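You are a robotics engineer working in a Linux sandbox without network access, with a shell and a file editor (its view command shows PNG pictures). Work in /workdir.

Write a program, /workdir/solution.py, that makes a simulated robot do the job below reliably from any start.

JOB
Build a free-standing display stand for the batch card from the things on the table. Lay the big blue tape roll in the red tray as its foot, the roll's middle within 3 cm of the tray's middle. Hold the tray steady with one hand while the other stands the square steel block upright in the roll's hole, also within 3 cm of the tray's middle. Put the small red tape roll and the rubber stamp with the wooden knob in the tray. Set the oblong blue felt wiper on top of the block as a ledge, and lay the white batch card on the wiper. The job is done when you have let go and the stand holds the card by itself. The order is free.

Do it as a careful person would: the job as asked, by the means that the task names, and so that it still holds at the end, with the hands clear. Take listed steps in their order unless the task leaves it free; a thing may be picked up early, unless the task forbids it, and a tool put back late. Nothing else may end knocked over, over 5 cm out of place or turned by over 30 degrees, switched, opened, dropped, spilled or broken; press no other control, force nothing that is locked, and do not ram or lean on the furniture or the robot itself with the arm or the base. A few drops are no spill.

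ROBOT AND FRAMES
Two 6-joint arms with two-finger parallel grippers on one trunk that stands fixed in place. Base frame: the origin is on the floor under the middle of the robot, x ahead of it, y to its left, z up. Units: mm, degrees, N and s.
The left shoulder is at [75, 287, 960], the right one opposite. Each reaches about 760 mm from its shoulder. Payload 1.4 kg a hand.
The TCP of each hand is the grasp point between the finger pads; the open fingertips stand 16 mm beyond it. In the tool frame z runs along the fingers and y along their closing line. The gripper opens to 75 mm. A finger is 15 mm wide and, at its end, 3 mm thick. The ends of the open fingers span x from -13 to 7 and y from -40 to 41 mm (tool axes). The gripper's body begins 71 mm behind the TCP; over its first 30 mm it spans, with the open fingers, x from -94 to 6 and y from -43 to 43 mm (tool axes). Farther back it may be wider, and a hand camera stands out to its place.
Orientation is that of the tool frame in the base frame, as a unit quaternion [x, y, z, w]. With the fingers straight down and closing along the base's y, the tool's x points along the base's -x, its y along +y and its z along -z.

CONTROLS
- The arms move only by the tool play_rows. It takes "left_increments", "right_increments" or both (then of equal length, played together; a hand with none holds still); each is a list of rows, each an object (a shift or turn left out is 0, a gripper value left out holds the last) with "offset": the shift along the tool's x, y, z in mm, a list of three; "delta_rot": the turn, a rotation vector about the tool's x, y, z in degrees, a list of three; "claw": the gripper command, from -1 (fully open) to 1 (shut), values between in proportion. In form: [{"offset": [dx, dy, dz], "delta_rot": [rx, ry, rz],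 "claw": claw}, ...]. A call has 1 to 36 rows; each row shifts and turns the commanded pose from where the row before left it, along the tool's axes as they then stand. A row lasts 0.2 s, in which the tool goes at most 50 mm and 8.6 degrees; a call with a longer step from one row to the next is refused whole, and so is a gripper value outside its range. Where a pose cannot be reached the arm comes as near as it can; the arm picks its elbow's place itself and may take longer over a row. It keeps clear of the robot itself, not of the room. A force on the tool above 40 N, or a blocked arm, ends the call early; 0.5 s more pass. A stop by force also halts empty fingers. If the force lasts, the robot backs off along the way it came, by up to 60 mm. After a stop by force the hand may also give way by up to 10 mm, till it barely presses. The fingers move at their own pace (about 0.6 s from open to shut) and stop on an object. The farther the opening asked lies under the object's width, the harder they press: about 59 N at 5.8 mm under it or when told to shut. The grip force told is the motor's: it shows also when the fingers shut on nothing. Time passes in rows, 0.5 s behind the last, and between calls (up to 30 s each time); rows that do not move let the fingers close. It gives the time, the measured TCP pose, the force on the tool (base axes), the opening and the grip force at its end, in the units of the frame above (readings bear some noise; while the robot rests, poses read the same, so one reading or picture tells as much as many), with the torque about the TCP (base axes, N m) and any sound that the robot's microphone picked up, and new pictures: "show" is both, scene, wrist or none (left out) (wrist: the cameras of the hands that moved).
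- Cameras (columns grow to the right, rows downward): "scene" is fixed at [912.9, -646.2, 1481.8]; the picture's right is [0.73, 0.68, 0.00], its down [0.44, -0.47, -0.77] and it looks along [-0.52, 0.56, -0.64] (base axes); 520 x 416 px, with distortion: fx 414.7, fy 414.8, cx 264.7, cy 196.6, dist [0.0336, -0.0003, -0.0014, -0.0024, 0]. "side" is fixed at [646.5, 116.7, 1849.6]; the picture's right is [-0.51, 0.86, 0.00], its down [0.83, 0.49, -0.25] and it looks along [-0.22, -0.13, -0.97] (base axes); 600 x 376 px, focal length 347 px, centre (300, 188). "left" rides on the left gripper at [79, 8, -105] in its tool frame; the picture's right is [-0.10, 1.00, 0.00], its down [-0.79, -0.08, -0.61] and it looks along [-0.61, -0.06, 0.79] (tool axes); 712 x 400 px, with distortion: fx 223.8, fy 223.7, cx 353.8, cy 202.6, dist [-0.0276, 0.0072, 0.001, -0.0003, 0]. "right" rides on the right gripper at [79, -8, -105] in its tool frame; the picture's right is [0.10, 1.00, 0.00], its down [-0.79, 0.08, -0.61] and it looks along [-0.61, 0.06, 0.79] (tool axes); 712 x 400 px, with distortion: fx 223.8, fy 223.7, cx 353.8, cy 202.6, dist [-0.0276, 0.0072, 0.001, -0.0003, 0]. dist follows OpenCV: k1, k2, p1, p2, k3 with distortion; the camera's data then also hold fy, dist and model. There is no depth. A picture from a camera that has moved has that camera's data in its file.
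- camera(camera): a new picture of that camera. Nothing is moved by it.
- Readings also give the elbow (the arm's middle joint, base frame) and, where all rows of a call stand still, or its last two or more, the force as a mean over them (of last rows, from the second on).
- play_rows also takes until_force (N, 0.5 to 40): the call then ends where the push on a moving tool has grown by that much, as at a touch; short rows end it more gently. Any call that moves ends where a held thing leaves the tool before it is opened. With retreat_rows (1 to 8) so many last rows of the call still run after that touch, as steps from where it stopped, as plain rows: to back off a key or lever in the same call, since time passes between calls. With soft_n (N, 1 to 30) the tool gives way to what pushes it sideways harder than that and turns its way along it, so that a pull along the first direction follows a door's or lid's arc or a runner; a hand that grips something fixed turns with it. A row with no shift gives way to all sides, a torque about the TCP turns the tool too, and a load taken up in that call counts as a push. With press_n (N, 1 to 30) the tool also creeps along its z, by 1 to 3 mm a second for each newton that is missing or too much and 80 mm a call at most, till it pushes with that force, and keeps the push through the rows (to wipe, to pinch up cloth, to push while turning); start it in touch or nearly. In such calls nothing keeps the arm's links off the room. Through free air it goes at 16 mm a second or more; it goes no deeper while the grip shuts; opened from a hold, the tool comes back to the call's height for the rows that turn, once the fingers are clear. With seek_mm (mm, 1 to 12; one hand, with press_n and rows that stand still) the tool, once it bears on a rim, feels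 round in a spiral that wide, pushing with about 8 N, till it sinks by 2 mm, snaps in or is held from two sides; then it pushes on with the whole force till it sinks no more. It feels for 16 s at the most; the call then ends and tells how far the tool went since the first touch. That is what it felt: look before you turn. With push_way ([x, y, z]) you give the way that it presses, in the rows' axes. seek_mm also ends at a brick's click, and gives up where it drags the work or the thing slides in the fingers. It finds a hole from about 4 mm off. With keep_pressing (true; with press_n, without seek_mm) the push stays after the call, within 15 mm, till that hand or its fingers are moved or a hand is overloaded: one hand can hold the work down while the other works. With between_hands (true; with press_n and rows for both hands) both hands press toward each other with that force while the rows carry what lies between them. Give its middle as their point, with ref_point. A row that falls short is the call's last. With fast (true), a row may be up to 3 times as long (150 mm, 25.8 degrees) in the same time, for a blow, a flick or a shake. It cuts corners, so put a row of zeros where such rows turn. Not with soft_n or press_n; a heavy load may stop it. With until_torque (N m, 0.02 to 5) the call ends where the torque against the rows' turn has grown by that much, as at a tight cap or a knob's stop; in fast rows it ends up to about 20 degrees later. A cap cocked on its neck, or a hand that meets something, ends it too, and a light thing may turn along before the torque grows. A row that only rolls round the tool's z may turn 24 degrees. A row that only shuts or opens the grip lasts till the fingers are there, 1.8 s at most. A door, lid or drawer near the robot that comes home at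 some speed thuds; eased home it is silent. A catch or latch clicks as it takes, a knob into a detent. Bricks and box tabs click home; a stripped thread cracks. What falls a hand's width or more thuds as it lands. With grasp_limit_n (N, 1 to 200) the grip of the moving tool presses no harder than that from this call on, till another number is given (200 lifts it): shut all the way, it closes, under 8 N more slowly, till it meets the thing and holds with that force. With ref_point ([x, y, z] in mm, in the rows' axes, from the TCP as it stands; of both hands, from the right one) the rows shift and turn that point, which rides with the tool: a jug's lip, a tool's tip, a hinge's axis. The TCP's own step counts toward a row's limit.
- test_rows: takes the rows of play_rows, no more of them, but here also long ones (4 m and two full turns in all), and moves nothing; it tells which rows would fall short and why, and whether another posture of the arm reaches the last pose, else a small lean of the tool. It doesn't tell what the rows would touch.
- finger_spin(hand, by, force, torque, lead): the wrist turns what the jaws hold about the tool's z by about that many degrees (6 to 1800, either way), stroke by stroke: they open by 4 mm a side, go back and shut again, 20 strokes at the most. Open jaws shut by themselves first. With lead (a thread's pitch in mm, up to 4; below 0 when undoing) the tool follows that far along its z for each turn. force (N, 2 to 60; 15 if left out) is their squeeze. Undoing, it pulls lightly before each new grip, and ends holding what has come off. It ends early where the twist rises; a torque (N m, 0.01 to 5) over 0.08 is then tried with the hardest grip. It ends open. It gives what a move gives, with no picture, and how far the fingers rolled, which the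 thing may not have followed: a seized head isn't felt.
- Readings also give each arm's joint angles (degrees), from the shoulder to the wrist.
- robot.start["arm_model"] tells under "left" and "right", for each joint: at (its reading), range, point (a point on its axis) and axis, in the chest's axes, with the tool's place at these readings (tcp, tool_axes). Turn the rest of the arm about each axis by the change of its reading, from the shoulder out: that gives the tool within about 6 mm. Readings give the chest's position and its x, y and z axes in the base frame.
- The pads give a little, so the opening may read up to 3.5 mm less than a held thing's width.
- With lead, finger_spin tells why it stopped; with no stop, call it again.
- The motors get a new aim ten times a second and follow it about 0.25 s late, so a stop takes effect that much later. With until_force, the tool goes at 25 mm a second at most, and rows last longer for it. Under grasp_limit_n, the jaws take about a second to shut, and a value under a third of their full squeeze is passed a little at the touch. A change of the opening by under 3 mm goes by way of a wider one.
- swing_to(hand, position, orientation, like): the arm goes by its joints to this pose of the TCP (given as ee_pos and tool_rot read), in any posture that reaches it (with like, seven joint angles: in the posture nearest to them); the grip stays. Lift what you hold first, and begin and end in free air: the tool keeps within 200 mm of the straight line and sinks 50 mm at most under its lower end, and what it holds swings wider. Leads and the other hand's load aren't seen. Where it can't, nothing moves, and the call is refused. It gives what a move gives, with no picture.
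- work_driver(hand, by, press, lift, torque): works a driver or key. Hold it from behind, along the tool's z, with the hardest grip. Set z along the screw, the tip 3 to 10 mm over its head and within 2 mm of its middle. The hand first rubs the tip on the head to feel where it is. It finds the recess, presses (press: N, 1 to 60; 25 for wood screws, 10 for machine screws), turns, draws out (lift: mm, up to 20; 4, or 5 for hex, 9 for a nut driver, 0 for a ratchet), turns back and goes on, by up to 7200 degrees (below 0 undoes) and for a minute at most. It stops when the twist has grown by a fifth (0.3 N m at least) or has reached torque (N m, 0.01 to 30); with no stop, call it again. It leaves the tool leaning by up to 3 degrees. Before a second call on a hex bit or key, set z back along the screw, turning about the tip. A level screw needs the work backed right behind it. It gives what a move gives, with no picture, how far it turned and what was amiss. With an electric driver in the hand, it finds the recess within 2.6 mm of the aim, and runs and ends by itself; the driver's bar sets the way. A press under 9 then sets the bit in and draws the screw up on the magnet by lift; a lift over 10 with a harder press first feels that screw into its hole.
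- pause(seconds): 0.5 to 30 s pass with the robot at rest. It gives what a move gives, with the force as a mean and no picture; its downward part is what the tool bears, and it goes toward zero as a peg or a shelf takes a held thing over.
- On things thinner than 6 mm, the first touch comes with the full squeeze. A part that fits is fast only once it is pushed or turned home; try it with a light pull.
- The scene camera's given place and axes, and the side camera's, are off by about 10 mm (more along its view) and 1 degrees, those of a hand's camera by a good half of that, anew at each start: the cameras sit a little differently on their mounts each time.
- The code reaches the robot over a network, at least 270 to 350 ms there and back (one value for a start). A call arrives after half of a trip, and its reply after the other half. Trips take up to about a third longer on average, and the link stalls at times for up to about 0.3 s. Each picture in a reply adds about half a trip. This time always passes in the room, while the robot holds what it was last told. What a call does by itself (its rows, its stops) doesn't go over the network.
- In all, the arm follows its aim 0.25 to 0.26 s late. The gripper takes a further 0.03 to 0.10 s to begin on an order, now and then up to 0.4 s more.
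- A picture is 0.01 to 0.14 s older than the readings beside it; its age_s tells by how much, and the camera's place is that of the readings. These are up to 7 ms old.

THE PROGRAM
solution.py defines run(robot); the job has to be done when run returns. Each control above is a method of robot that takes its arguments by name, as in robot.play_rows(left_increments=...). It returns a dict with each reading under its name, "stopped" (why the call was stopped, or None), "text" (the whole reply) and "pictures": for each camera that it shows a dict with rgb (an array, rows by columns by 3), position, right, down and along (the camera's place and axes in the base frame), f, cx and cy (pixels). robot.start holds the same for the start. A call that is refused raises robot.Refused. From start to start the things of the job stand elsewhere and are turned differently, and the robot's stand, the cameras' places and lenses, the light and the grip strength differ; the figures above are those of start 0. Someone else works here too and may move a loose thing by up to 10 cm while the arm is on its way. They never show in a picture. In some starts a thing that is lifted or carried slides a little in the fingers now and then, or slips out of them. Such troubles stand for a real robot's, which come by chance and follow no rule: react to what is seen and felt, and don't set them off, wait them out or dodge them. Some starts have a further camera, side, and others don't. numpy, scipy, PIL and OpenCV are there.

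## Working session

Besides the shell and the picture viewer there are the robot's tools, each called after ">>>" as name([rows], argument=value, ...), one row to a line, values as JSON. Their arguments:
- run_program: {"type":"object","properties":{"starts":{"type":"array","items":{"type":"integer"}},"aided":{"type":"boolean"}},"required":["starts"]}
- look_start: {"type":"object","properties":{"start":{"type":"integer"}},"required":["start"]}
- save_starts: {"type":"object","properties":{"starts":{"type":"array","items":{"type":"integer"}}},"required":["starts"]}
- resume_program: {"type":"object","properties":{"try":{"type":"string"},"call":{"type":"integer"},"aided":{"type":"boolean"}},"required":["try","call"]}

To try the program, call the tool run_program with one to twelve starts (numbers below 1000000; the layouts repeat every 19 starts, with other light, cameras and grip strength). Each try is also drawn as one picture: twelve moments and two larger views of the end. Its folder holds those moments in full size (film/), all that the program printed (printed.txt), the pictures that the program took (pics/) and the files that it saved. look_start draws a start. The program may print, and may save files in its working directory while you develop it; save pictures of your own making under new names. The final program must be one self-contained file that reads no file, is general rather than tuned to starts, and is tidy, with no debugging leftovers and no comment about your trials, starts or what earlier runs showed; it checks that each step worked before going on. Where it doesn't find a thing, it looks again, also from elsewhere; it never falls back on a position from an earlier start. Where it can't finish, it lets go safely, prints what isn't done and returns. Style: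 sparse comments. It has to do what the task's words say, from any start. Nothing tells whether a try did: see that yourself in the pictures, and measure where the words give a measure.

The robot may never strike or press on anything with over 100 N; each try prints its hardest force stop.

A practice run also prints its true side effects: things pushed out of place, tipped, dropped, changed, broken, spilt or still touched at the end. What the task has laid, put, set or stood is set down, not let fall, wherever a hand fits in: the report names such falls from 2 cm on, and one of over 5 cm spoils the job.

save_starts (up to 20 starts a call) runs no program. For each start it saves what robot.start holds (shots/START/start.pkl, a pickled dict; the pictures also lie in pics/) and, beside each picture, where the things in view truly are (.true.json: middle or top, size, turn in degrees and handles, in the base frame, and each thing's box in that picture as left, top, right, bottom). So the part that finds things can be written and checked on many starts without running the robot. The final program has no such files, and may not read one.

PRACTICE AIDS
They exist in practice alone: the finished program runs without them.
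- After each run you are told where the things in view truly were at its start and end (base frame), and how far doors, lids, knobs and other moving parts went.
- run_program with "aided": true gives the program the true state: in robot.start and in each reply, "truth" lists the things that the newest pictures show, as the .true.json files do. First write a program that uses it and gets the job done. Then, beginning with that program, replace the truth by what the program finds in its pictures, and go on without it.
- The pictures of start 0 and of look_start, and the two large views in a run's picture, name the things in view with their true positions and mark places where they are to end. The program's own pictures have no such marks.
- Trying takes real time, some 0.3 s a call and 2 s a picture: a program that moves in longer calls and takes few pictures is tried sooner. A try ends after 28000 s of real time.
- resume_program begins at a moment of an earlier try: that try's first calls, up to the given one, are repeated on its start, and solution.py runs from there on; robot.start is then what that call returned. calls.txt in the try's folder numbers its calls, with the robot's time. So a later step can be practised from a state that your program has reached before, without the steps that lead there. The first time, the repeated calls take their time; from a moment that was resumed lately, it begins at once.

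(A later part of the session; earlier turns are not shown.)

```bash
cd /workdir; cat src/c_arm.py; cat src/a_geometry.py
```

```text
# Moving an arm.

OPEN, SHUT = 75.0, 1.0
HEAVY = 5.0
FRICTION = np.array([0.18, 0, 0.34, 0.3, 0.3, 0.28])


class Trouble(Exception):
    """A step did not go as planned."""


class Arm:
    """Steers one arm by its joints, leading them by their friction and by their sag under a load."""

    def __init__(self, robot, world, hand):
        self.robot, self.world, self.hand = robot, world, hand
        self.command, self.command_known = read_pose(robot.start, hand), True
        self.posture = list(robot.start[hand + '_joint angles'])
        self.held = self.around = self.opening = self.partner = None
        self.settle()

    def settle(self):
        self.aim, self.heading, self.bias = self.world.joints[self.hand], np.zeros(6), np.zeros(6)

    def tool(self):
        return self.world.links(self.hand, self.aim)[6]

    def slipped(self):
        return self.held and self.world.gap[self.hand] < HANDLING[self.held].width[0] / 2

    def check(self, reply):
        self.world.sense(reply)
        self.posture = list(reply[self.hand + '_joint angles'])
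        if reply['stopped'] or 'out of reach' in reply['text']:
            for arm in (self, self.partner):
                arm.command, arm.command_known = read_pose(reply, arm.hand), False
                arm.settle()
            raise Trouble(reply['stopped'] or f'the {self.hand} hand has fallen short')
        if self.slipped():
            self.settle()
            raise Trouble(f'the {self.held} has left the fingers')

    def play(self, rows, **options):
        for first in range(0, len(rows), 36):
            self.check(self.robot.play_rows(**{self.hand + '_increments': rows[first:first + 36]}, **options))

    def glide(self, commands, gap=None):
        rows = []
        for command in commands:
            offset, rotation = step_between(self.command, command)
            count = int(max(norm(offset) / 48, norm(rotation) / 8.4)) + 1
            for _ in range(count):
                rows.append({'offset': (offset / count).tolist(), 'delta_rot': (rotation / count).tolist()})
                self.command = self.command @ pose(np.r_[rotation, offset] / count)
        if gap:
            rows[0]['claw'] = 1 - 2 * gap / OPEN
        self.play(rows + [{}] * (4 if gap else 1))

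    def swing(self, command):
        try:
            reply = self.robot.swing_to(hand=self.hand, position=command[:3, 3].tolist(), like=self.posture,
                                        orientation=Rotation.from_matrix(command[:3, :3]).as_quat().tolist())
        except self.robot.Refused:
            return self.glide([command])
        self.command, self.command_known = command, True
        self.check(reply)

    def command_for(self, q, load):
        give = sag(self.hand, q)
        friction = FRICTION + np.abs(give) * [0, 2.2 + 0.1 * load, 0.05 * load, 0, 0, 0]
        q = q + self.heading * friction + self.bias - load * give
        return links(self.hand, np.clip(q, JOINT_LOW - [0, 0, 5, 0, 0, 0], JOINT_HIGH))[6]

    def follow(self, path, load=None, gap=None, touching=False):
        before = self.world.load[self.hand]
        load = before if load is None else load
        commands = []
        for k, q in enumerate(path):
            travel = q - self.aim
            self.heading = np.clip(self.heading + travel / 0.12, -1, 1)
            memory = 60 if load > HEAVY else 8
            self.bias *= 1 - 1 / (len(path) - k) if load < before else np.exp(-np.abs(travel) / memory)
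            commands.append(self.command_for(q, before + (load - before) * (k + 1) / len(path)))
            self.aim = q
        self.world.load[self.hand] = load
        if max(before, load) > HEAVY:
            # Rows count an arm that hangs far under its command as blocked; short swings do not.
            for command in commands[::-3][::-1]:
                self.swing(command)
        else:
            self.glide(commands, gap)
            if not self.command_known:
                self.swing(commands[-1])
        if not touching:
            self.bias += 0.65 * (self.aim - self.world.joints[self.hand])
            self.aim = self.world.joints[self.hand]

    def through(self, corners, speed=35, **options):
        """Goes smoothly through joint positions, at so many mm a row."""
        corners = np.vstack([self.aim, corners])
        tools = links(self.hand, corners)[6]
        distance, angle = apart(tools[:-1], tools[1:])
        marks = np.r_[0, np.cumsum(np.maximum(distance, 6 * angle) + 1e-6)]
        count = int(1.5 * marks[-1] / speed) + 3
        eased = marks[-1] * (1 - np.cos(np.linspace(0, np.pi, count + 1)[1:])) / 2
        self.follow(np.array([np.interp(eased, marks, joint) for joint in corners.T]).T, **options)

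    def move(self, tool, speed=15, **options):
        """Goes straight to a true pose of the tool."""
        offset, rotation = step_between(self.tool(), tool)
        corners = self.world.joints_for(self.hand, self.tool() @ pose(np.linspace(0, np.r_[rotation, offset], 6)[1:]))
        self.through(within_range(corners), speed, **options)

    def bear(self, load):
        count = int(abs(load - self.world.load[self.hand])) + 1
        self.follow([self.aim] * count, load=load, touching=True)

    def lift(self):
        self.bear(HANDLING[self.held].weight)
        self.move(shift(z=35) @ self.tool(), 10)

    def lower(self, tool):
        self.move(shift(z=-1) @ tool, 5, touching=True)
        self.bear(0.0)

    def set_gap(self, gap, force=200):
        self.held = None
        self.play([{'claw': 1 - 2 * gap / OPEN}, {}, {}], grasp_limit_n=force)
"""Builds the display stand for the batch card. Units: mm, degrees, N."""
import contextlib
import itertools

import cv2
import numpy as np
from numpy.linalg import inv, norm, solve
from scipy.linalg import eigvalsh
from scipy.spatial import ConvexHull
from scipy.spatial.distance import cdist
from scipy.spatial.transform import Rotation

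DEG = np.pi / 180
TABLE = 780.0
TRAY_FLOOR = 4.0
SIDE = {'left': 1, 'right': -1}
OTHER = {'left': 'right', 'right': 'left'}


# Poses are 4 x 4 matrices, or stacks of them.

def pose(twist):
    twist = np.asarray(twist, float)
    frame = np.zeros(twist.shape[:-1] + (4, 4))
    rotation = Rotation.from_rotvec(twist[..., :3].reshape(-1, 3) * DEG).as_matrix()
    frame[..., :3, :3] = rotation.reshape(twist.shape[:-1] + (3, 3))
    frame[..., :3, 3] = twist[..., 3:]
    frame[..., 3, 3] = 1
    return frame


def shift(x=0, y=0, z=0):
    return pose(np.stack(np.broadcast_arrays(0, 0, 0, x, y, z), -1))


def turn(x=0, y=0, z=0):
    return pose(np.stack(np.broadcast_arrays(x, y, z, 0, 0, 0), -1))


def nudged(frame, twist):
    origin = frame[:3, 3]
    return shift(*origin) @ pose(twist) @ shift(*-origin) @ frame


def apply(frame, points):
    return points @ np.swapaxes(frame[..., :3, :3], -1, -2) + frame[..., None, :3, 3]


def step_between(a, b):
    step = inv(a) @ b
    return step[..., :3, 3], Rotation.from_matrix(step[..., :3, :3]).as_rotvec() / DEG


def apart(a, b):
    return tuple(norm(part, axis=-1) for part in step_between(a, b))


def unit(vectors):
    return vectors / (norm(vectors, axis=-1, keepdims=True) + 1e-12)


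def grid(*axes):
    return [axis.ravel() for axis in np.meshgrid(*axes, indexing='ij')]


# The robot.

JOINT_AXES = (2, 1, 1, 1, 2, 0)
JOINT_LOW = np.array([-80, -60, 22, -88, -88, -118])
JOINT_HIGH = np.array([80, 115, 170, 88, 88, 118])
STIFFNESS = np.array([80, 80, 80, 10, 10, 10]) * 1000 * DEG
FINGER_OUTLINES = (
    [[9.6, -60.7, -66.1], [10.4, -59.8, -55.2], [9.5, -43.5, -13.7], [7.5, -40.1, 16],
     [6.7, -37.5, 16], [-6.9, -37.5, 14.3], [-53.6, -39, -45.6]],
    [[-41.5, 38.4, -33.6], [-7.7, 37.4, 12.9], [6.7, 37.5, 16], [7.5, 40.1, 16],
     [9.3, 44.1, -13.8], [9.3, 59.6, -50.8], [7.8, 60.6, -73.4]])


def read_pose(reply, hand):
    frame = shift(*reply[hand + '_ee_pos'])
    frame[:3, :3] = Rotation.from_quat(reply[hand + '_tool_rot']).as_matrix()
    return frame


def read_joints(reply, hand):
    q, s = reply[hand + '_joint angles'], SIDE[hand]
    return np.array([-s * q[0], q[1], q[3], q[4], s * (q[5] - 90), -s * q[6]])


def links(hand, q):
    """The frames of the six joints, then the tool's."""
    q = np.moveaxis(np.asarray(q, float), -1, 0)
    steps = [shift(60, 300 * SIDE[hand], 960) @ turn(z=q[0]), shift(20) @ turn(y=q[1]),
             shift(z=264) @ turn(y=q[2] - 90), shift(245, 0, 60) @ turn(y=q[3]),
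             shift(74) @ turn(z=q[4]), turn(x=q[5]), turn(y=90) @ shift(44, 0, 166.3)]
    return list(itertools.accumulate(steps, np.matmul))


def joints_for(hand, tool):
    """Joint angles for tool poses. Out of reach, the elbow comes out under its limit."""
    rotation = tool[..., :3, :3]
    wrist = tool[..., :3, 3] - rotation @ [44, 0, 166.3] - [60, 300 * SIDE[hand], 960]
    yaw = np.arctan2(wrist[..., 1], wrist[..., 0])
    out = np.stack([np.cos(yaw), np.sin(yaw), 0 * yaw], -1)
    across = np.einsum('...i,...ij->...j', np.cross([0, 0, 1], out), rotation)
    pitch = np.arctan2(-rotation[..., 2, 2], (out * rotation[..., 2]).sum(-1))
    swing = np.arcsin(np.clip(across[..., 2], -1, 1))
    roll = np.arctan2(across[..., 0], across[..., 1])
    ahead = np.hypot(wrist[..., 0], wrist[..., 1]) - 20 - 74 * np.cos(pitch)
    above = wrist[..., 2] + 74 * np.sin(pitch)
    upper, fore = 264, np.hypot(245, 60)
    bend = np.arccos(np.clip((ahead**2 + above**2 - upper**2 - fore**2) / (2 * upper * fore), -1, 1))
    shoulder = np.arctan2(ahead, above) - np.arctan2(fore * np.sin(bend), upper + fore * np.cos(bend))
    elbow = bend + np.arctan2(60, 245)
    return np.stack([yaw, shoulder, elbow, pitch - shoulder - elbow + np.pi / 2, swing, roll], -1) / DEG


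def within_range(q):
    """The joints within their limits; an elbow that is too straight bends without lowering the hand."""
    lack = np.maximum(JOINT_LOW[2] - q[..., 2:3], 0)
    return np.clip(q + lack * [0, -0.49, 1, -0.51, 0, 0], JOINT_LOW, JOINT_HIGH)


def joint_twists(frames, point):
    axes = np.stack([f[..., :3, k] for f, k in zip(frames, JOINT_AXES)], -2)
    levers = np.stack([point - f[..., :3, 3] for f in frames[:6]], -2)
    return np.concatenate([axes, np.cross(axes, levers) * DEG], -1)


def sag(hand, q):
    """How far the joints give for each newton that hangs in the hand."""
    frames = links(hand, q)
    return -joint_twists(frames, frames[-1][..., :3, 3])[..., 5] / DEG / STIFFNESS


def beads(start, end, count, radius):
    return np.c_[np.linspace(start, end, count), np.full(count, radius)]


def arm_pieces(hand, gap):
    """The arm as groups of spheres (x, y, z, radius), each with its link's number."""
    pieces = []
    for s in (-1, 1):
        rows = [beads([8, s * (gap / 2 + 21), -52], [8, s * (gap / 2 + 21), -70], 2, 2)]
        for z in (14.5, 8, 1, -7, -15, -27, -41, -58):
            r = np.interp(z, [-55, -14, 16], [11.5, 3, 1.5])
            y = s * (gap / 2 + r)
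            rows.append(beads([8 - r, y, z], [r - 7 - 0.76 * (14.5 - z), y, z], 3, r))
        pieces.append((6, np.vstack(rows)))
    return pieces + [
        (6, np.vstack([beads([-7, y, -86], [-79, y, -86], 4, 15) for y in (-30, -10, 10, 30)])),
        (6, np.vstack([beads([20, 0, -112], [56, 0, -112], 3, 10), [82, 8 * SIDE[hand], -109, 19]])),
        (6, beads([-44, 0, -130], [-44, 0, -166], 2, 45)),
        (3, beads([0, 0, 0], [74, 0, 55], 3, 42)),
        (2, beads([-15, 0, 40], [245, 0, 60], 6, 42)),
        (1, beads([0, 0, 60], [0, 0, 264], 4, 48))]


def placed(frame, spheres):
    centres = apply(frame, spheres[:, :3])
    return np.concatenate([centres, np.broadcast_to(spheres[:, 3:], centres.shape[:-1] + (1,))], -1)


# The things.

class Part:
    """An upright prism with rounded corners and rims; with a wall it is hollow."""

    def __init__(self, length, width, low, high, corner=0, rims=(0, 0), wall=0, at=(0, 0), coloured=True):
        self.half = np.array([length, width, high - low]) / 2
        self.middle = np.array([*at, (low + high) / 2])
        self.corner, self.wall, self.coloured = corner, wall, coloured
        rings = [(corner - r + r * np.cos(a), s * (self.half[2] - r + r * np.sin(a)))
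                 for s, r in zip((-1, 1), rims) for a in np.linspace(0, np.pi / 2, 5 if r > 8 else 3)]
        points = [[sx * (self.half[0] - corner + r * np.cos(a)), sy * (self.half[1] - corner + r * np.sin(a)), z]
                  for sx in (-1, 1) for sy in (-1, 1) for r, z in rings
                  for a in np.linspace(0, np.pi / 2, 3 + int(corner / 6))]
        self.hull = ConvexHull(np.unique(np.round(points, 6), axis=0) + self.middle)
        self.planes = np.unique(self.hull.equations.round(4), axis=0)

    def distance(self, points):
        x, y, z = np.moveaxis(np.abs(points - self.middle) - self.half, -1, 0)
        flat = self.outside(x + self.corner, y + self.corner) - self.corner
        if self.wall:
            flat = np.abs(flat + self.wall / 2) - self.wall / 2
        return self.outside(flat, z)

    @staticmethod
    def outside(a, b):
        return np.sqrt(np.maximum(a, 0)**2 + np.maximum(b, 0)**2) + np.minimum(np.maximum(a, b), 0)

    def hides(self, eye, points):
        rays = points - eye
        slope = rays @ self.planes[:, :3].T + 1e-9
        crossing = -(self.planes[:, :3] @ eye + self.planes[:, 3] + 0.4) / slope
        enter = np.where(slope < 0, crossing, 0).max(1)
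        leave = np.where(slope > 0, crossing, 1).min(1)
        hidden = enter < leave
        if self.wall:
            hidden &= (leave < 1) | (self.distance(eye + rays * enter[:, None]) < 0.5)
        return hidden

    def edges(self, spacing):
        """Rows of point, step along the edge, and the planes of the two faces that meet there."""
        rows, planes = [], self.hull.equations
        for i, (corners, neighbours) in enumerate(zip(self.hull.simplices, self.hull.neighbors)):
            for k, j in enumerate(neighbours):
                if j > i and planes[i, :3] @ planes[j, :3] < 0.9999:
                    a, b = self.hull.points[np.delete(corners, k)]
                    if (b - a) @ np.cross(planes[i, :3], planes[j, :3]) < 0:
                        a, b = b, a
                    rows += edge_rows(a, b, spacing, np.r_[planes[i], planes[j]])
        return rows


def edge_rows(a, b, spacing, faces):
    count = max(1, round(norm(b - a) / spacing))
    return [np.r_[a + (b - a) * (k + 0.5) / count, (b - a) / count, faces] for k in range(count)]


def marking(line):
    line = np.asarray(line, float)
    return [row for a, b in zip(line, line[1:]) for row in edge_rows(a, b, 4, [0, 0, 0, 1, 0, 0, 0, -1])]


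def core(radius, height):
    angles = np.linspace(2 * np.pi, 0, 49)
    return marking(np.c_[radius * np.cos(angles), radius * np.sin(angles), np.full(49, height)])


class Shape:
    def __init__(self, colour, parts, yaws=(0,), markings=(), spacing=4):
        self.colour, self.parts, self.yaws = colour, parts, yaws
        self.edges = np.array([row for p in parts if p.coloured for row in p.edges(spacing)] + list(markings))
        self.height = self.edges[:, 2].max()
        self.corners = np.array([point for p in parts for point in p.hull.points])
        points = np.array([row[:3] for p in parts for row in p.edges(spacing)]).reshape(-1, 3)
        points = points[np.argsort(-norm(points - [0, 0, self.height / 2], axis=1))]
        points = points[np.unique(np.floor(points / 14), axis=0, return_index=True)[1]]
        self.spheres = np.c_[points, np.ones(len(points))]

    def resting(self, lean, level, spin=0):
        """The pose with the middle over the origin and the lowest point at that level."""
        frame = turn(x=lean) @ turn(z=spin) @ shift(z=-self.height / 2)
        return shift(z=level - apply(frame, self.corners)[:, 2].min()) @ frame

    def outline(self, eyes, stride=1):
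        """For each eye (in the shape's frame): its number, and the edge rows that it sees as outline."""
        edges = self.edges[::stride]
        first = eyes @ edges[:, 6:9].T + edges[:, 9] > 0
        second = eyes @ edges[:, 10:13].T + edges[:, 13] > 0
        eye, row = np.nonzero(first | second if self.colour == 'steel' else first != second)
        return eye, edges[row, :3], edges[row, 3:6] * np.where(first[eye, row], 1, -1)[:, None], edges[row, 6:9].any(1)


def fixture(x0, x1, y0, y1, low, high):
    return Part(x1 - x0, y1 - y0, low, high, at=((x0 + x1) / 2, (y0 + y1) / 2), coloured=False)


def finger_shape(hand):
    lines = [np.array(line)[::SIDE[hand]] * [1, SIDE[hand], 1] for line in FINGER_OUTLINES]
    return Shape('dark', [], markings=[row for line in lines for row in marking(line[::-1])])


SHAPES = {
    'tray': Shape('red', [Part(330, 200, 0, 50, 5, wall=4)], range(0, 180, 4), spacing=8),
    'blue roll': Shape('blue', [Part(112, 112, 0, 25, 56, wall=18)], markings=core(41, 25)),
    'red roll': Shape('red', [Part(62, 62, 0, 19, 31, wall=13)], markings=core(20.5, 19)),
    'wiper': Shape('blue', [Part(100, 50, 9, 14, 3, (0, 2.5)), Part(78, 24, 13, 42, 5, (0, 4.5)),
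                             Part(98, 48, 0, 9, coloured=False)], range(0, 180, 10)),
    'stamp': Shape('wood', [Part(62, 32, 6, 17, 3, (0, 2.5)), Part(15, 15, 16, 50, 7.5),
                            Part(21, 21, 37, 55, 10.5, (10, 0)), Part(32, 32, 46, 78, 16, (16, 16)),
                            Part(60, 30, 0, 6, coloured=False)], range(0, 180, 15)),
    # The machine on the bench is placed by its green button.
    'machine': Shape('green', [Part(22, 22, 48, 53, 11), fixture(-42, 35, -165, 85, 0, 44),
                               fixture(-45, 200, 193, 257, 75, 115), fixture(-20, 45, 650, 728, 55, 125),
                               fixture(42, 200, 613, 725, 0, 190), fixture(90, 300, -245, 1200, 0, 120),
                               fixture(-305, -105, -600, -277, 0, 85), fixture(-60, 300, -600, -245, 0, 250)]),
    'card': Shape('white', [Part(127, 76, 0, 1.6)], range(0, 180, 6)),
    'block': Shape('steel', [Part(40, 40, 0, 91)], range(0, 90, 15)),
    'tub': Shape(None, [Part(86, 86, 0, 30, 43)]),
    'left fingers': finger_shape('left'),
    'right fingers': finger_shape('right'),
}
THINGS = ('tray', 'blue roll', 'red roll', 'wiper', 'stamp', 'machine', 'card', 'block')
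```

```bash
cd /workdir; ls runs/024_start124 | head; cat runs/024_start124/printed.txt | head -20; cut -c1-220 runs/024_start124/log.txt | sed -n 1,90p
```

```text
L001_left.jpg
L001_right.jpg
L001_scene.jpg
L002_left.jpg
L003_left.jpg
L004_left.jpg
L005_right.jpg
L006_right.jpg
L007_right.jpg
L008_scene.jpg
Trouble: the red roll has moved
Trouble: the red roll has moved
There is no way to take the red roll.
Trouble: not in place: red roll
There is no way to take the red roll.
Trouble: not in place: red roll
There is no way to take the red roll.
Trouble: not in place: red roll
There is no way to take the red roll.
Trouble: not in place: red roll
There is no way to take the red roll.
Trouble: not in place: red roll
Not done: red roll
>> run []
  L1 le:left  0.78/543/5 ri:right 0.86/588/3
     err 
FIND tray new [(0.95, [554, -92, 780], 0), (0.95, [554, -92, 780], 0), (0.95, [554, -93, 780], 0), (0.95, [554, -93, 780], 0)] 0.9s
FIND blue roll new [(0.53, [556, -89, 784], 0), (0.53, [555, -89, 784], 0), (-0.05, [690, -610, 780], 0), (-0.07, [690, -610, 780], 0)] 0.2s
FIND red roll new [(-0.0, [655, -215, 784], 0), (-0.01, [550, -85, 784], 0), (-0.03, [655, -215, 784], 0), (-0.03, [550, -85, 784], 0)] 0.1s
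FIND wiper new [(0.4, [387, -356, 780], 0), (0.4, [385, -358, 780], 0), (0.4, [384, -359, 780], 0), (0.4, [384, -359, 780], 0)] 0.5s
FIND stamp new [(0.23, [386, -580, 780], 0), (0.2, [385, -580, 780], 0), (0.05, [370, -605, 780], 0), (-0.02, [370, -605, 780], 0)] 0.3s
>> build []
>> survey []
#1 t397.5 left 17 pos [393 167 997] q [-22  18  78  72   3  -6] lag [ 0.3  0.7 -1.4  1.  -0.2  0.2] mm [-1.8 -1.1 -2. ] F [-3  2 -1] gap 74.8 0.0
  L2 le:left  0.71/543/0 le:tray 0.98/409/1 le:blue  0.90/152/0 le:wiper 1.00/215/0
     err blue (6,-5,0|0) tray(7,-6,0|-1) wiper(4,-6,0|0)
#3 t401.8 left 13 pos [452 328 982] q [ 4 25 73 69  0  5] lag [ 0.2  0.6 -0.6  0.3  0.3 -0.2] mm [-1.2 -1.8  1. ] F [-1  0  1] gap 74.8 0.1
  L3 le:left  0.77/543/0 le:tray 0.88/536/1 le:blue  0.76/412/0
     err blue (6,-4,0|0) tray(6,-5,0|-0) wiper(5,-6,0|0)
#5 t405.9 left 12 pos [388 470 988] q [26 22 76 72 -3 22] lag [ 0.1  0.7 -1.   0.   0.1 -0.1] mm [-3.1 -2.7 -0.4] F [3 0 0] gap 74.8 0.0
  L4 le:left  0.74/543/0 le:tray 0.88/361/0 le:blue  0.75/329/1
     err blue (6,-4,0|0) tray(6,-6,0|-0) wiper(5,-6,0|0)
#7 t409.3 left 9 pos [ 249  401 1008] q [ 25 -13 109  74  -3  26] lag [ 0.1  0.6 -0.4 -0.3  0.   0.1] mm [-2.7 -1.9  0.2] F [2 2 2] gap 74.8 0.1
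#8 t413.8 right 17 pos [ 392 -157 1003] q [22 14 83 67  0 10] lag [ 0.1  0.4 -0.7  0.4 -0.1  0. ] mm [-0.6 -0.7 -0.6] F [-2 -2 -1] gap 74.8 0.1
  L5 ri:right 0.79/588/0 ri:tray 0.95/502/0 ri:blue  0.76/327/1 ri:wiper 1.00/135/0
     err blue (6,-4,0|0) tray(6,-5,0|-0) wiper(5,-6,0|0)
#10 t418.1 right 13 pos [ 452 -325  988] q [-4 20 79 63  2 -2] lag [-0.1  0.4 -0.7 -0.1 -0.4  0.2] mm [-3.1  1.7 -0.7] F [-5  1 -2] gap 74.8 0.1
  L6 ri:right 0.66/588/0 ri:tray 0.84/702/0 ri:blue  0.79/409/1 ri:wiper 1.00/127/0
     err blue (5,-4,0|0) tray(7,-5,0|-0) wiper(5,-6,0|0)
#12 t422.4 right 13 pos [ 392 -476  994] q [-28  18  80  66   5 -20] lag [-0.1  0.1 -0.1 -0.2 -0.2 -0. ] mm [-0.6  1.5 -0. ] F [ 5 -2  2] gap 74.8 0.0
  L7 ri:right 0.80/587/0 ri:tray 0.82/521/0 ri:blue  0.72/372/0 ri:wiper 0.87/272/0
     err blue (5,-4,0|0) tray(7,-5,0|-0) wiper(5,-6,0|0)
#14 t425.9 right 9 pos [ 248 -407 1013] q [-29 -17 111  71   6 -26] lag [ 0.8  0.4 -0.1 -0.5 -0.2  0.6] mm [-3.5 -1.2  0.5] F [ 3 -2  2] gap 74.8 0.0
  L8 sc:tray 1.00/471/0 sc:blue  0.81/267/0 sc:wiper 1.00/107/0
     err blue (5,-4,0|0) tray(6,-5,0|-0) wiper(5,-6,0|0)
FIND tray was 4.27 [] 0.1s
FIND blue roll was 3.28 [] 0.0s
FIND red roll new [(0.99, [675, 215, 780], 0), (0.93, [675, 215, 780], 0), (-0.2, [515, -245, 784], 0), (-0.21, [448, 28, 784], 0)] 0.8s
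FIND wiper was 1.69 [] 0.0s
FIND stamp new [(0.57, [388, -577, 780], 0), (0.52, [388, -578, 780], 0), (-0.96, [765, -5, 780], 0), (-0.98, [765, -5, 780], 0)] 2.2s
FIND machine new [(1.1, [665, -491, 780], 0), (0.72, [666, -491, 780], 0), (0.65, [666, -491, 780], 0), (0.64, [666, -491, 780], 0)] 0.7s
FIND card new [(4.04, [416, 187, 810], 0), (4.04, [416, 187, 810], 0), (4.04, [416, 187, 810], 0), (4.02, [416, 187, 810], 0)] 11.4s
FIND block new [(0.79, [550, -86, 784], 0), (0.7, [550, -85, 784], 0), (-0.26, [527, -57, 784], 0), (-0.32, [437, 35, 784], 0)] 7.3s
  .. best ('left', 'red roll', 100.0, 'tilt 30', [-29, 56, 65, 28, -3, 8]) 0.0s
  .. best ('right', 'red roll', 100.0, 'tilt 75', [12, 46, 127, -75, 2, 2]) 0.0s
  .. best ('left', 'red roll', 100.0, 'tilt 30', [9, 16, 135, -2, 1, 1]) 0.1s
  .. best ('right', 'red roll', 100.0, 'tilt 75', [55, 77, 52, -27, 34, -8]) 0.1s
>> nudge ['red roll']
>> free_hands []
>> free ['left']
>> free ['right']
>> free ['left']
>> approach ['left', 'red roll', 1.0]
#16 t455.1 left 24 pos [626 266 823] q [ 12  61  80 -11 -54 -53] lag [ 0.1  0.3 -0.5  0.8 -0.   0.4] mm [ 0.2 -1.   1.6] F [-2  0  2] gap 0.2 37.1
  L9 le:red r 0.94/283/0
     err blue (6,-4,0|0) tray(7,-4,0|-0) block(5,-4,0|-0) red r(4,-4,0|0) stamp(5,-6,-0|1) wiper(5,-5,0|0) card(6,-3,-0|-0) tub(6,-4,0|0)
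#18 t457.9 left 7 pos [645 237 808] q [  9  66  74 -13 -52 -56] lag [ 0.   0.2 -1.   0.4  0.1 -0.1] mm [-3.4 -1.1 -2.8] F [-6  0  2] gap 0.2 36.9
  L10 le:red r 0.99/217/0
     err blue (6,-4,0|0) tray(7,-4,0|-0) block(5,-4,0|-0) red r(4,-3,0|0) stamp(5,-6,-0|1) wiper(5,-5,0|0) card(6,-3,-0|-0) tub(6,-4,0|0)
#20 t460.1 left 4 pos [646 238 810] q [  9  66  74 -13 -52 -57] lag [ 0.1  0.1 -0.5  0.2 -0.1  0.3] mm [-1.4 -1.2 -1.5] F [-6 -2  2] gap 0.2 37.2
  L11 le:red r 0.99/228/0
     err blue (6,-4,0|0) tray(7,-4,0|-0) block(5,-4,0|-0) red r(4,-3,0|0) stamp(5,-6,-0|1) wiper(5,-5,0|0) card(6,-4,-0|-0) tub(6,-4,0|0)
  .. close_in [ 1.9  0.9  0.3 -0.1  0.  -0.3] 0.1s
#22 t462.9 left 7 pos [666 216 805] q [  6  71  66 -12 -50 -59] lag [-0.   0.6 -0.4  0.2  0.3  0.1] mm [-0.1 -0.2  4.7] F [-7  0  3] gap 0.2 36.7
  L12 le:red r 0.99/203/1
     err blue (6,-4,0|0) tray(7,-4,0|-0) block(5,-4,0|-0) red r(4,-3,0|0) stamp(5,-6,-0|1) wiper(5,-5,0|0) card(6,-3,-0|-0) tub(6,-4,0|0)
PRINT Trouble: the red roll has moved
>> free_hands []
>> free ['right']
>> free ['left']
>> let_go ['left']
#24 t465.0 left 3 pos [666 216 805] q [  6  71  66 -12 -50 -59] lag [-0.1 -0.   0.  -0.1 -0.1  0. ] mm [ 0.1  0.7 -0.2] F [-7  0  4] gap 0.2 36.7
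#25 t468.2 left 12 pos [625 261 824] q [ 12  61  80 -11 -54 -53] lag [ 0.1 -0.1 -0.7  0.2 -0.2  0. ] mm [-2.5 -1.6 -4.2] F [ 4  1 -3] gap 0.2 37.2
#26 t473.7 left 21 pos [ 252  400 1007] q [ 25 -13 109  74  -3  26] lag [ 0.1  0.5 -0.6  0.2  0.1  0.2] mm [-1.4 -1.6 -1. ] F [4 0 2] gap 0.2 37.2
>> free ['right']
>> build []
>> survey []
#27 t478.3 left 17 pos [352 130 996] q [-30  14  84  71   4 -14] lag [ 0.5  0.6 -1.2  0.6 -0.3  0.2] mm [-3.  -0.6 -1.8] F [-3  4 -2] gap 74.4 0.1
  L13 le:left  0.77/542/0 le:tray 0.91/389/0 le:blue  1.00/86/0 le:wiper 1.00/185/0 le:stamp 0.76/161/0 le:machi 0.86/23/0 le:card 0.88/316/1
     err blue (6,-3,0|0) tray(6,-4,0|-0) block(5,-4,0|-0) red r(12,-5,0|0) stamp(5,-6,-0|-0) wiper(5,-5,0|0) card(6,-3,-0|0) tub(6,-4,0|0)
#29 t482.9 left 13 pos [412 291 981] q [-2 15 86 66  1  0] lag [ 0.1 -0.2 -0.5  0.5  0.3 -0.3] mm [ 0.1 -1.4 -3.7] F [-1  0  0] gap 74.4 0.1
  L14 le:left  0.75/542/0 le:tray 0.90/592/0 le:blue  0.97/281/0 le:red r 0.86/110/2 le:machi 0.89/36/5 le:card 0.98/361/1 le:block 0.69/145/0
     err blue (6,-4,0|0) tray(7,-5,0|-1) block(5,-3,0|-0) red r(7,-3,0|0) stamp(5,-6,-0|-0) wiper(5,-5,0|0) card(7,-3,-0|-0) tub(6,-4,0|0)
#31 t487.2 left 12 pos [347 435 989] q [24  9 92 69 -2 20] lag [-0.1  0.5 -0.3 -0.3  0.1 -0.4] mm [-2.4 -0.7  1.1] F [2 1 1] gap 74.4 0.0
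  L15 le:left  0.71/541/0 le:tray 0.91/426/0 le:blue  0.98/281/0 le:card 0.99/300/0 le:block 0.72/151/0
     err blue (6,-3,0|0) tray(7,-5,0|-0) block(5,-3,0|-1) red r(7,-3,0|0) stamp(4,-6,-0|-0) wiper(5,-5,0|0) card(7,-3,-0|-0) tub(6,-4,0|0)
#33 t490.5 left 7 pos [ 247  401 1008] q [ 26 -13 109  74  -3  26] lag [ 0.   0.5 -0.4 -0.3 -0.1  0.3] mm [-2.7 -1.4 -0.1] F [3 1 2] gap 74.4 0.0
#34 t495.3 right 18 pos [ 348 -113 1004] q [32 10 88 66 -2 19] lag [-0.4  0.3 -0.2  0.4  0.2 -0.3] mm [-0.5  2.   1.2] F [-2 -2 -2] gap 74.8 0.0
  L16 ri:right 0.86/588/0 ri:tray 0.89/462/0 ri:blue  0.91/243/2 ri:wiper 1.00/222/0 ri:machi 0.90/46/2 ri:card 0.98/218/2 ri:block 0.68/118/1
     err blue (6,-4,0|0) tray(7,-5,0|-0) block(6,-5,0|0) red r(7,-3,0|0) stamp(5,-6,-0|-0) wiper(5,-5,0|0) card(7,-3,-0|-0) tub(6,-4,0|0)
#36 t500.0 right 14 pos [ 409 -285  988] q [ 2 10 92 60  1  4] lag [-0.3  0.7 -1.  -0.  -0.2 -0. ] mm [-4.7  2.2 -1.2] F [-3  0 -1] gap 74.8 0.1
  L17 ri:right 0.76/587/0 ri:tray 0.90/635/0 ri:blue  0.96/263/0 ri:red r 0.70/138/0 ri:wiper 1.00/242/0 ri:stamp 0.67/179/1 ri:card 0.93/107/5 ri:block 0.74/139/0
     err blue (6,-4,0|0) tray(7,-5,-0|-0) block(5,-5,0|-0) red r(6,-3,0|0) stamp(5,-5,-0|1) wiper(5,-5,0|0) card(6,-2,-0|-0) tub(6,-4,0|0)
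```

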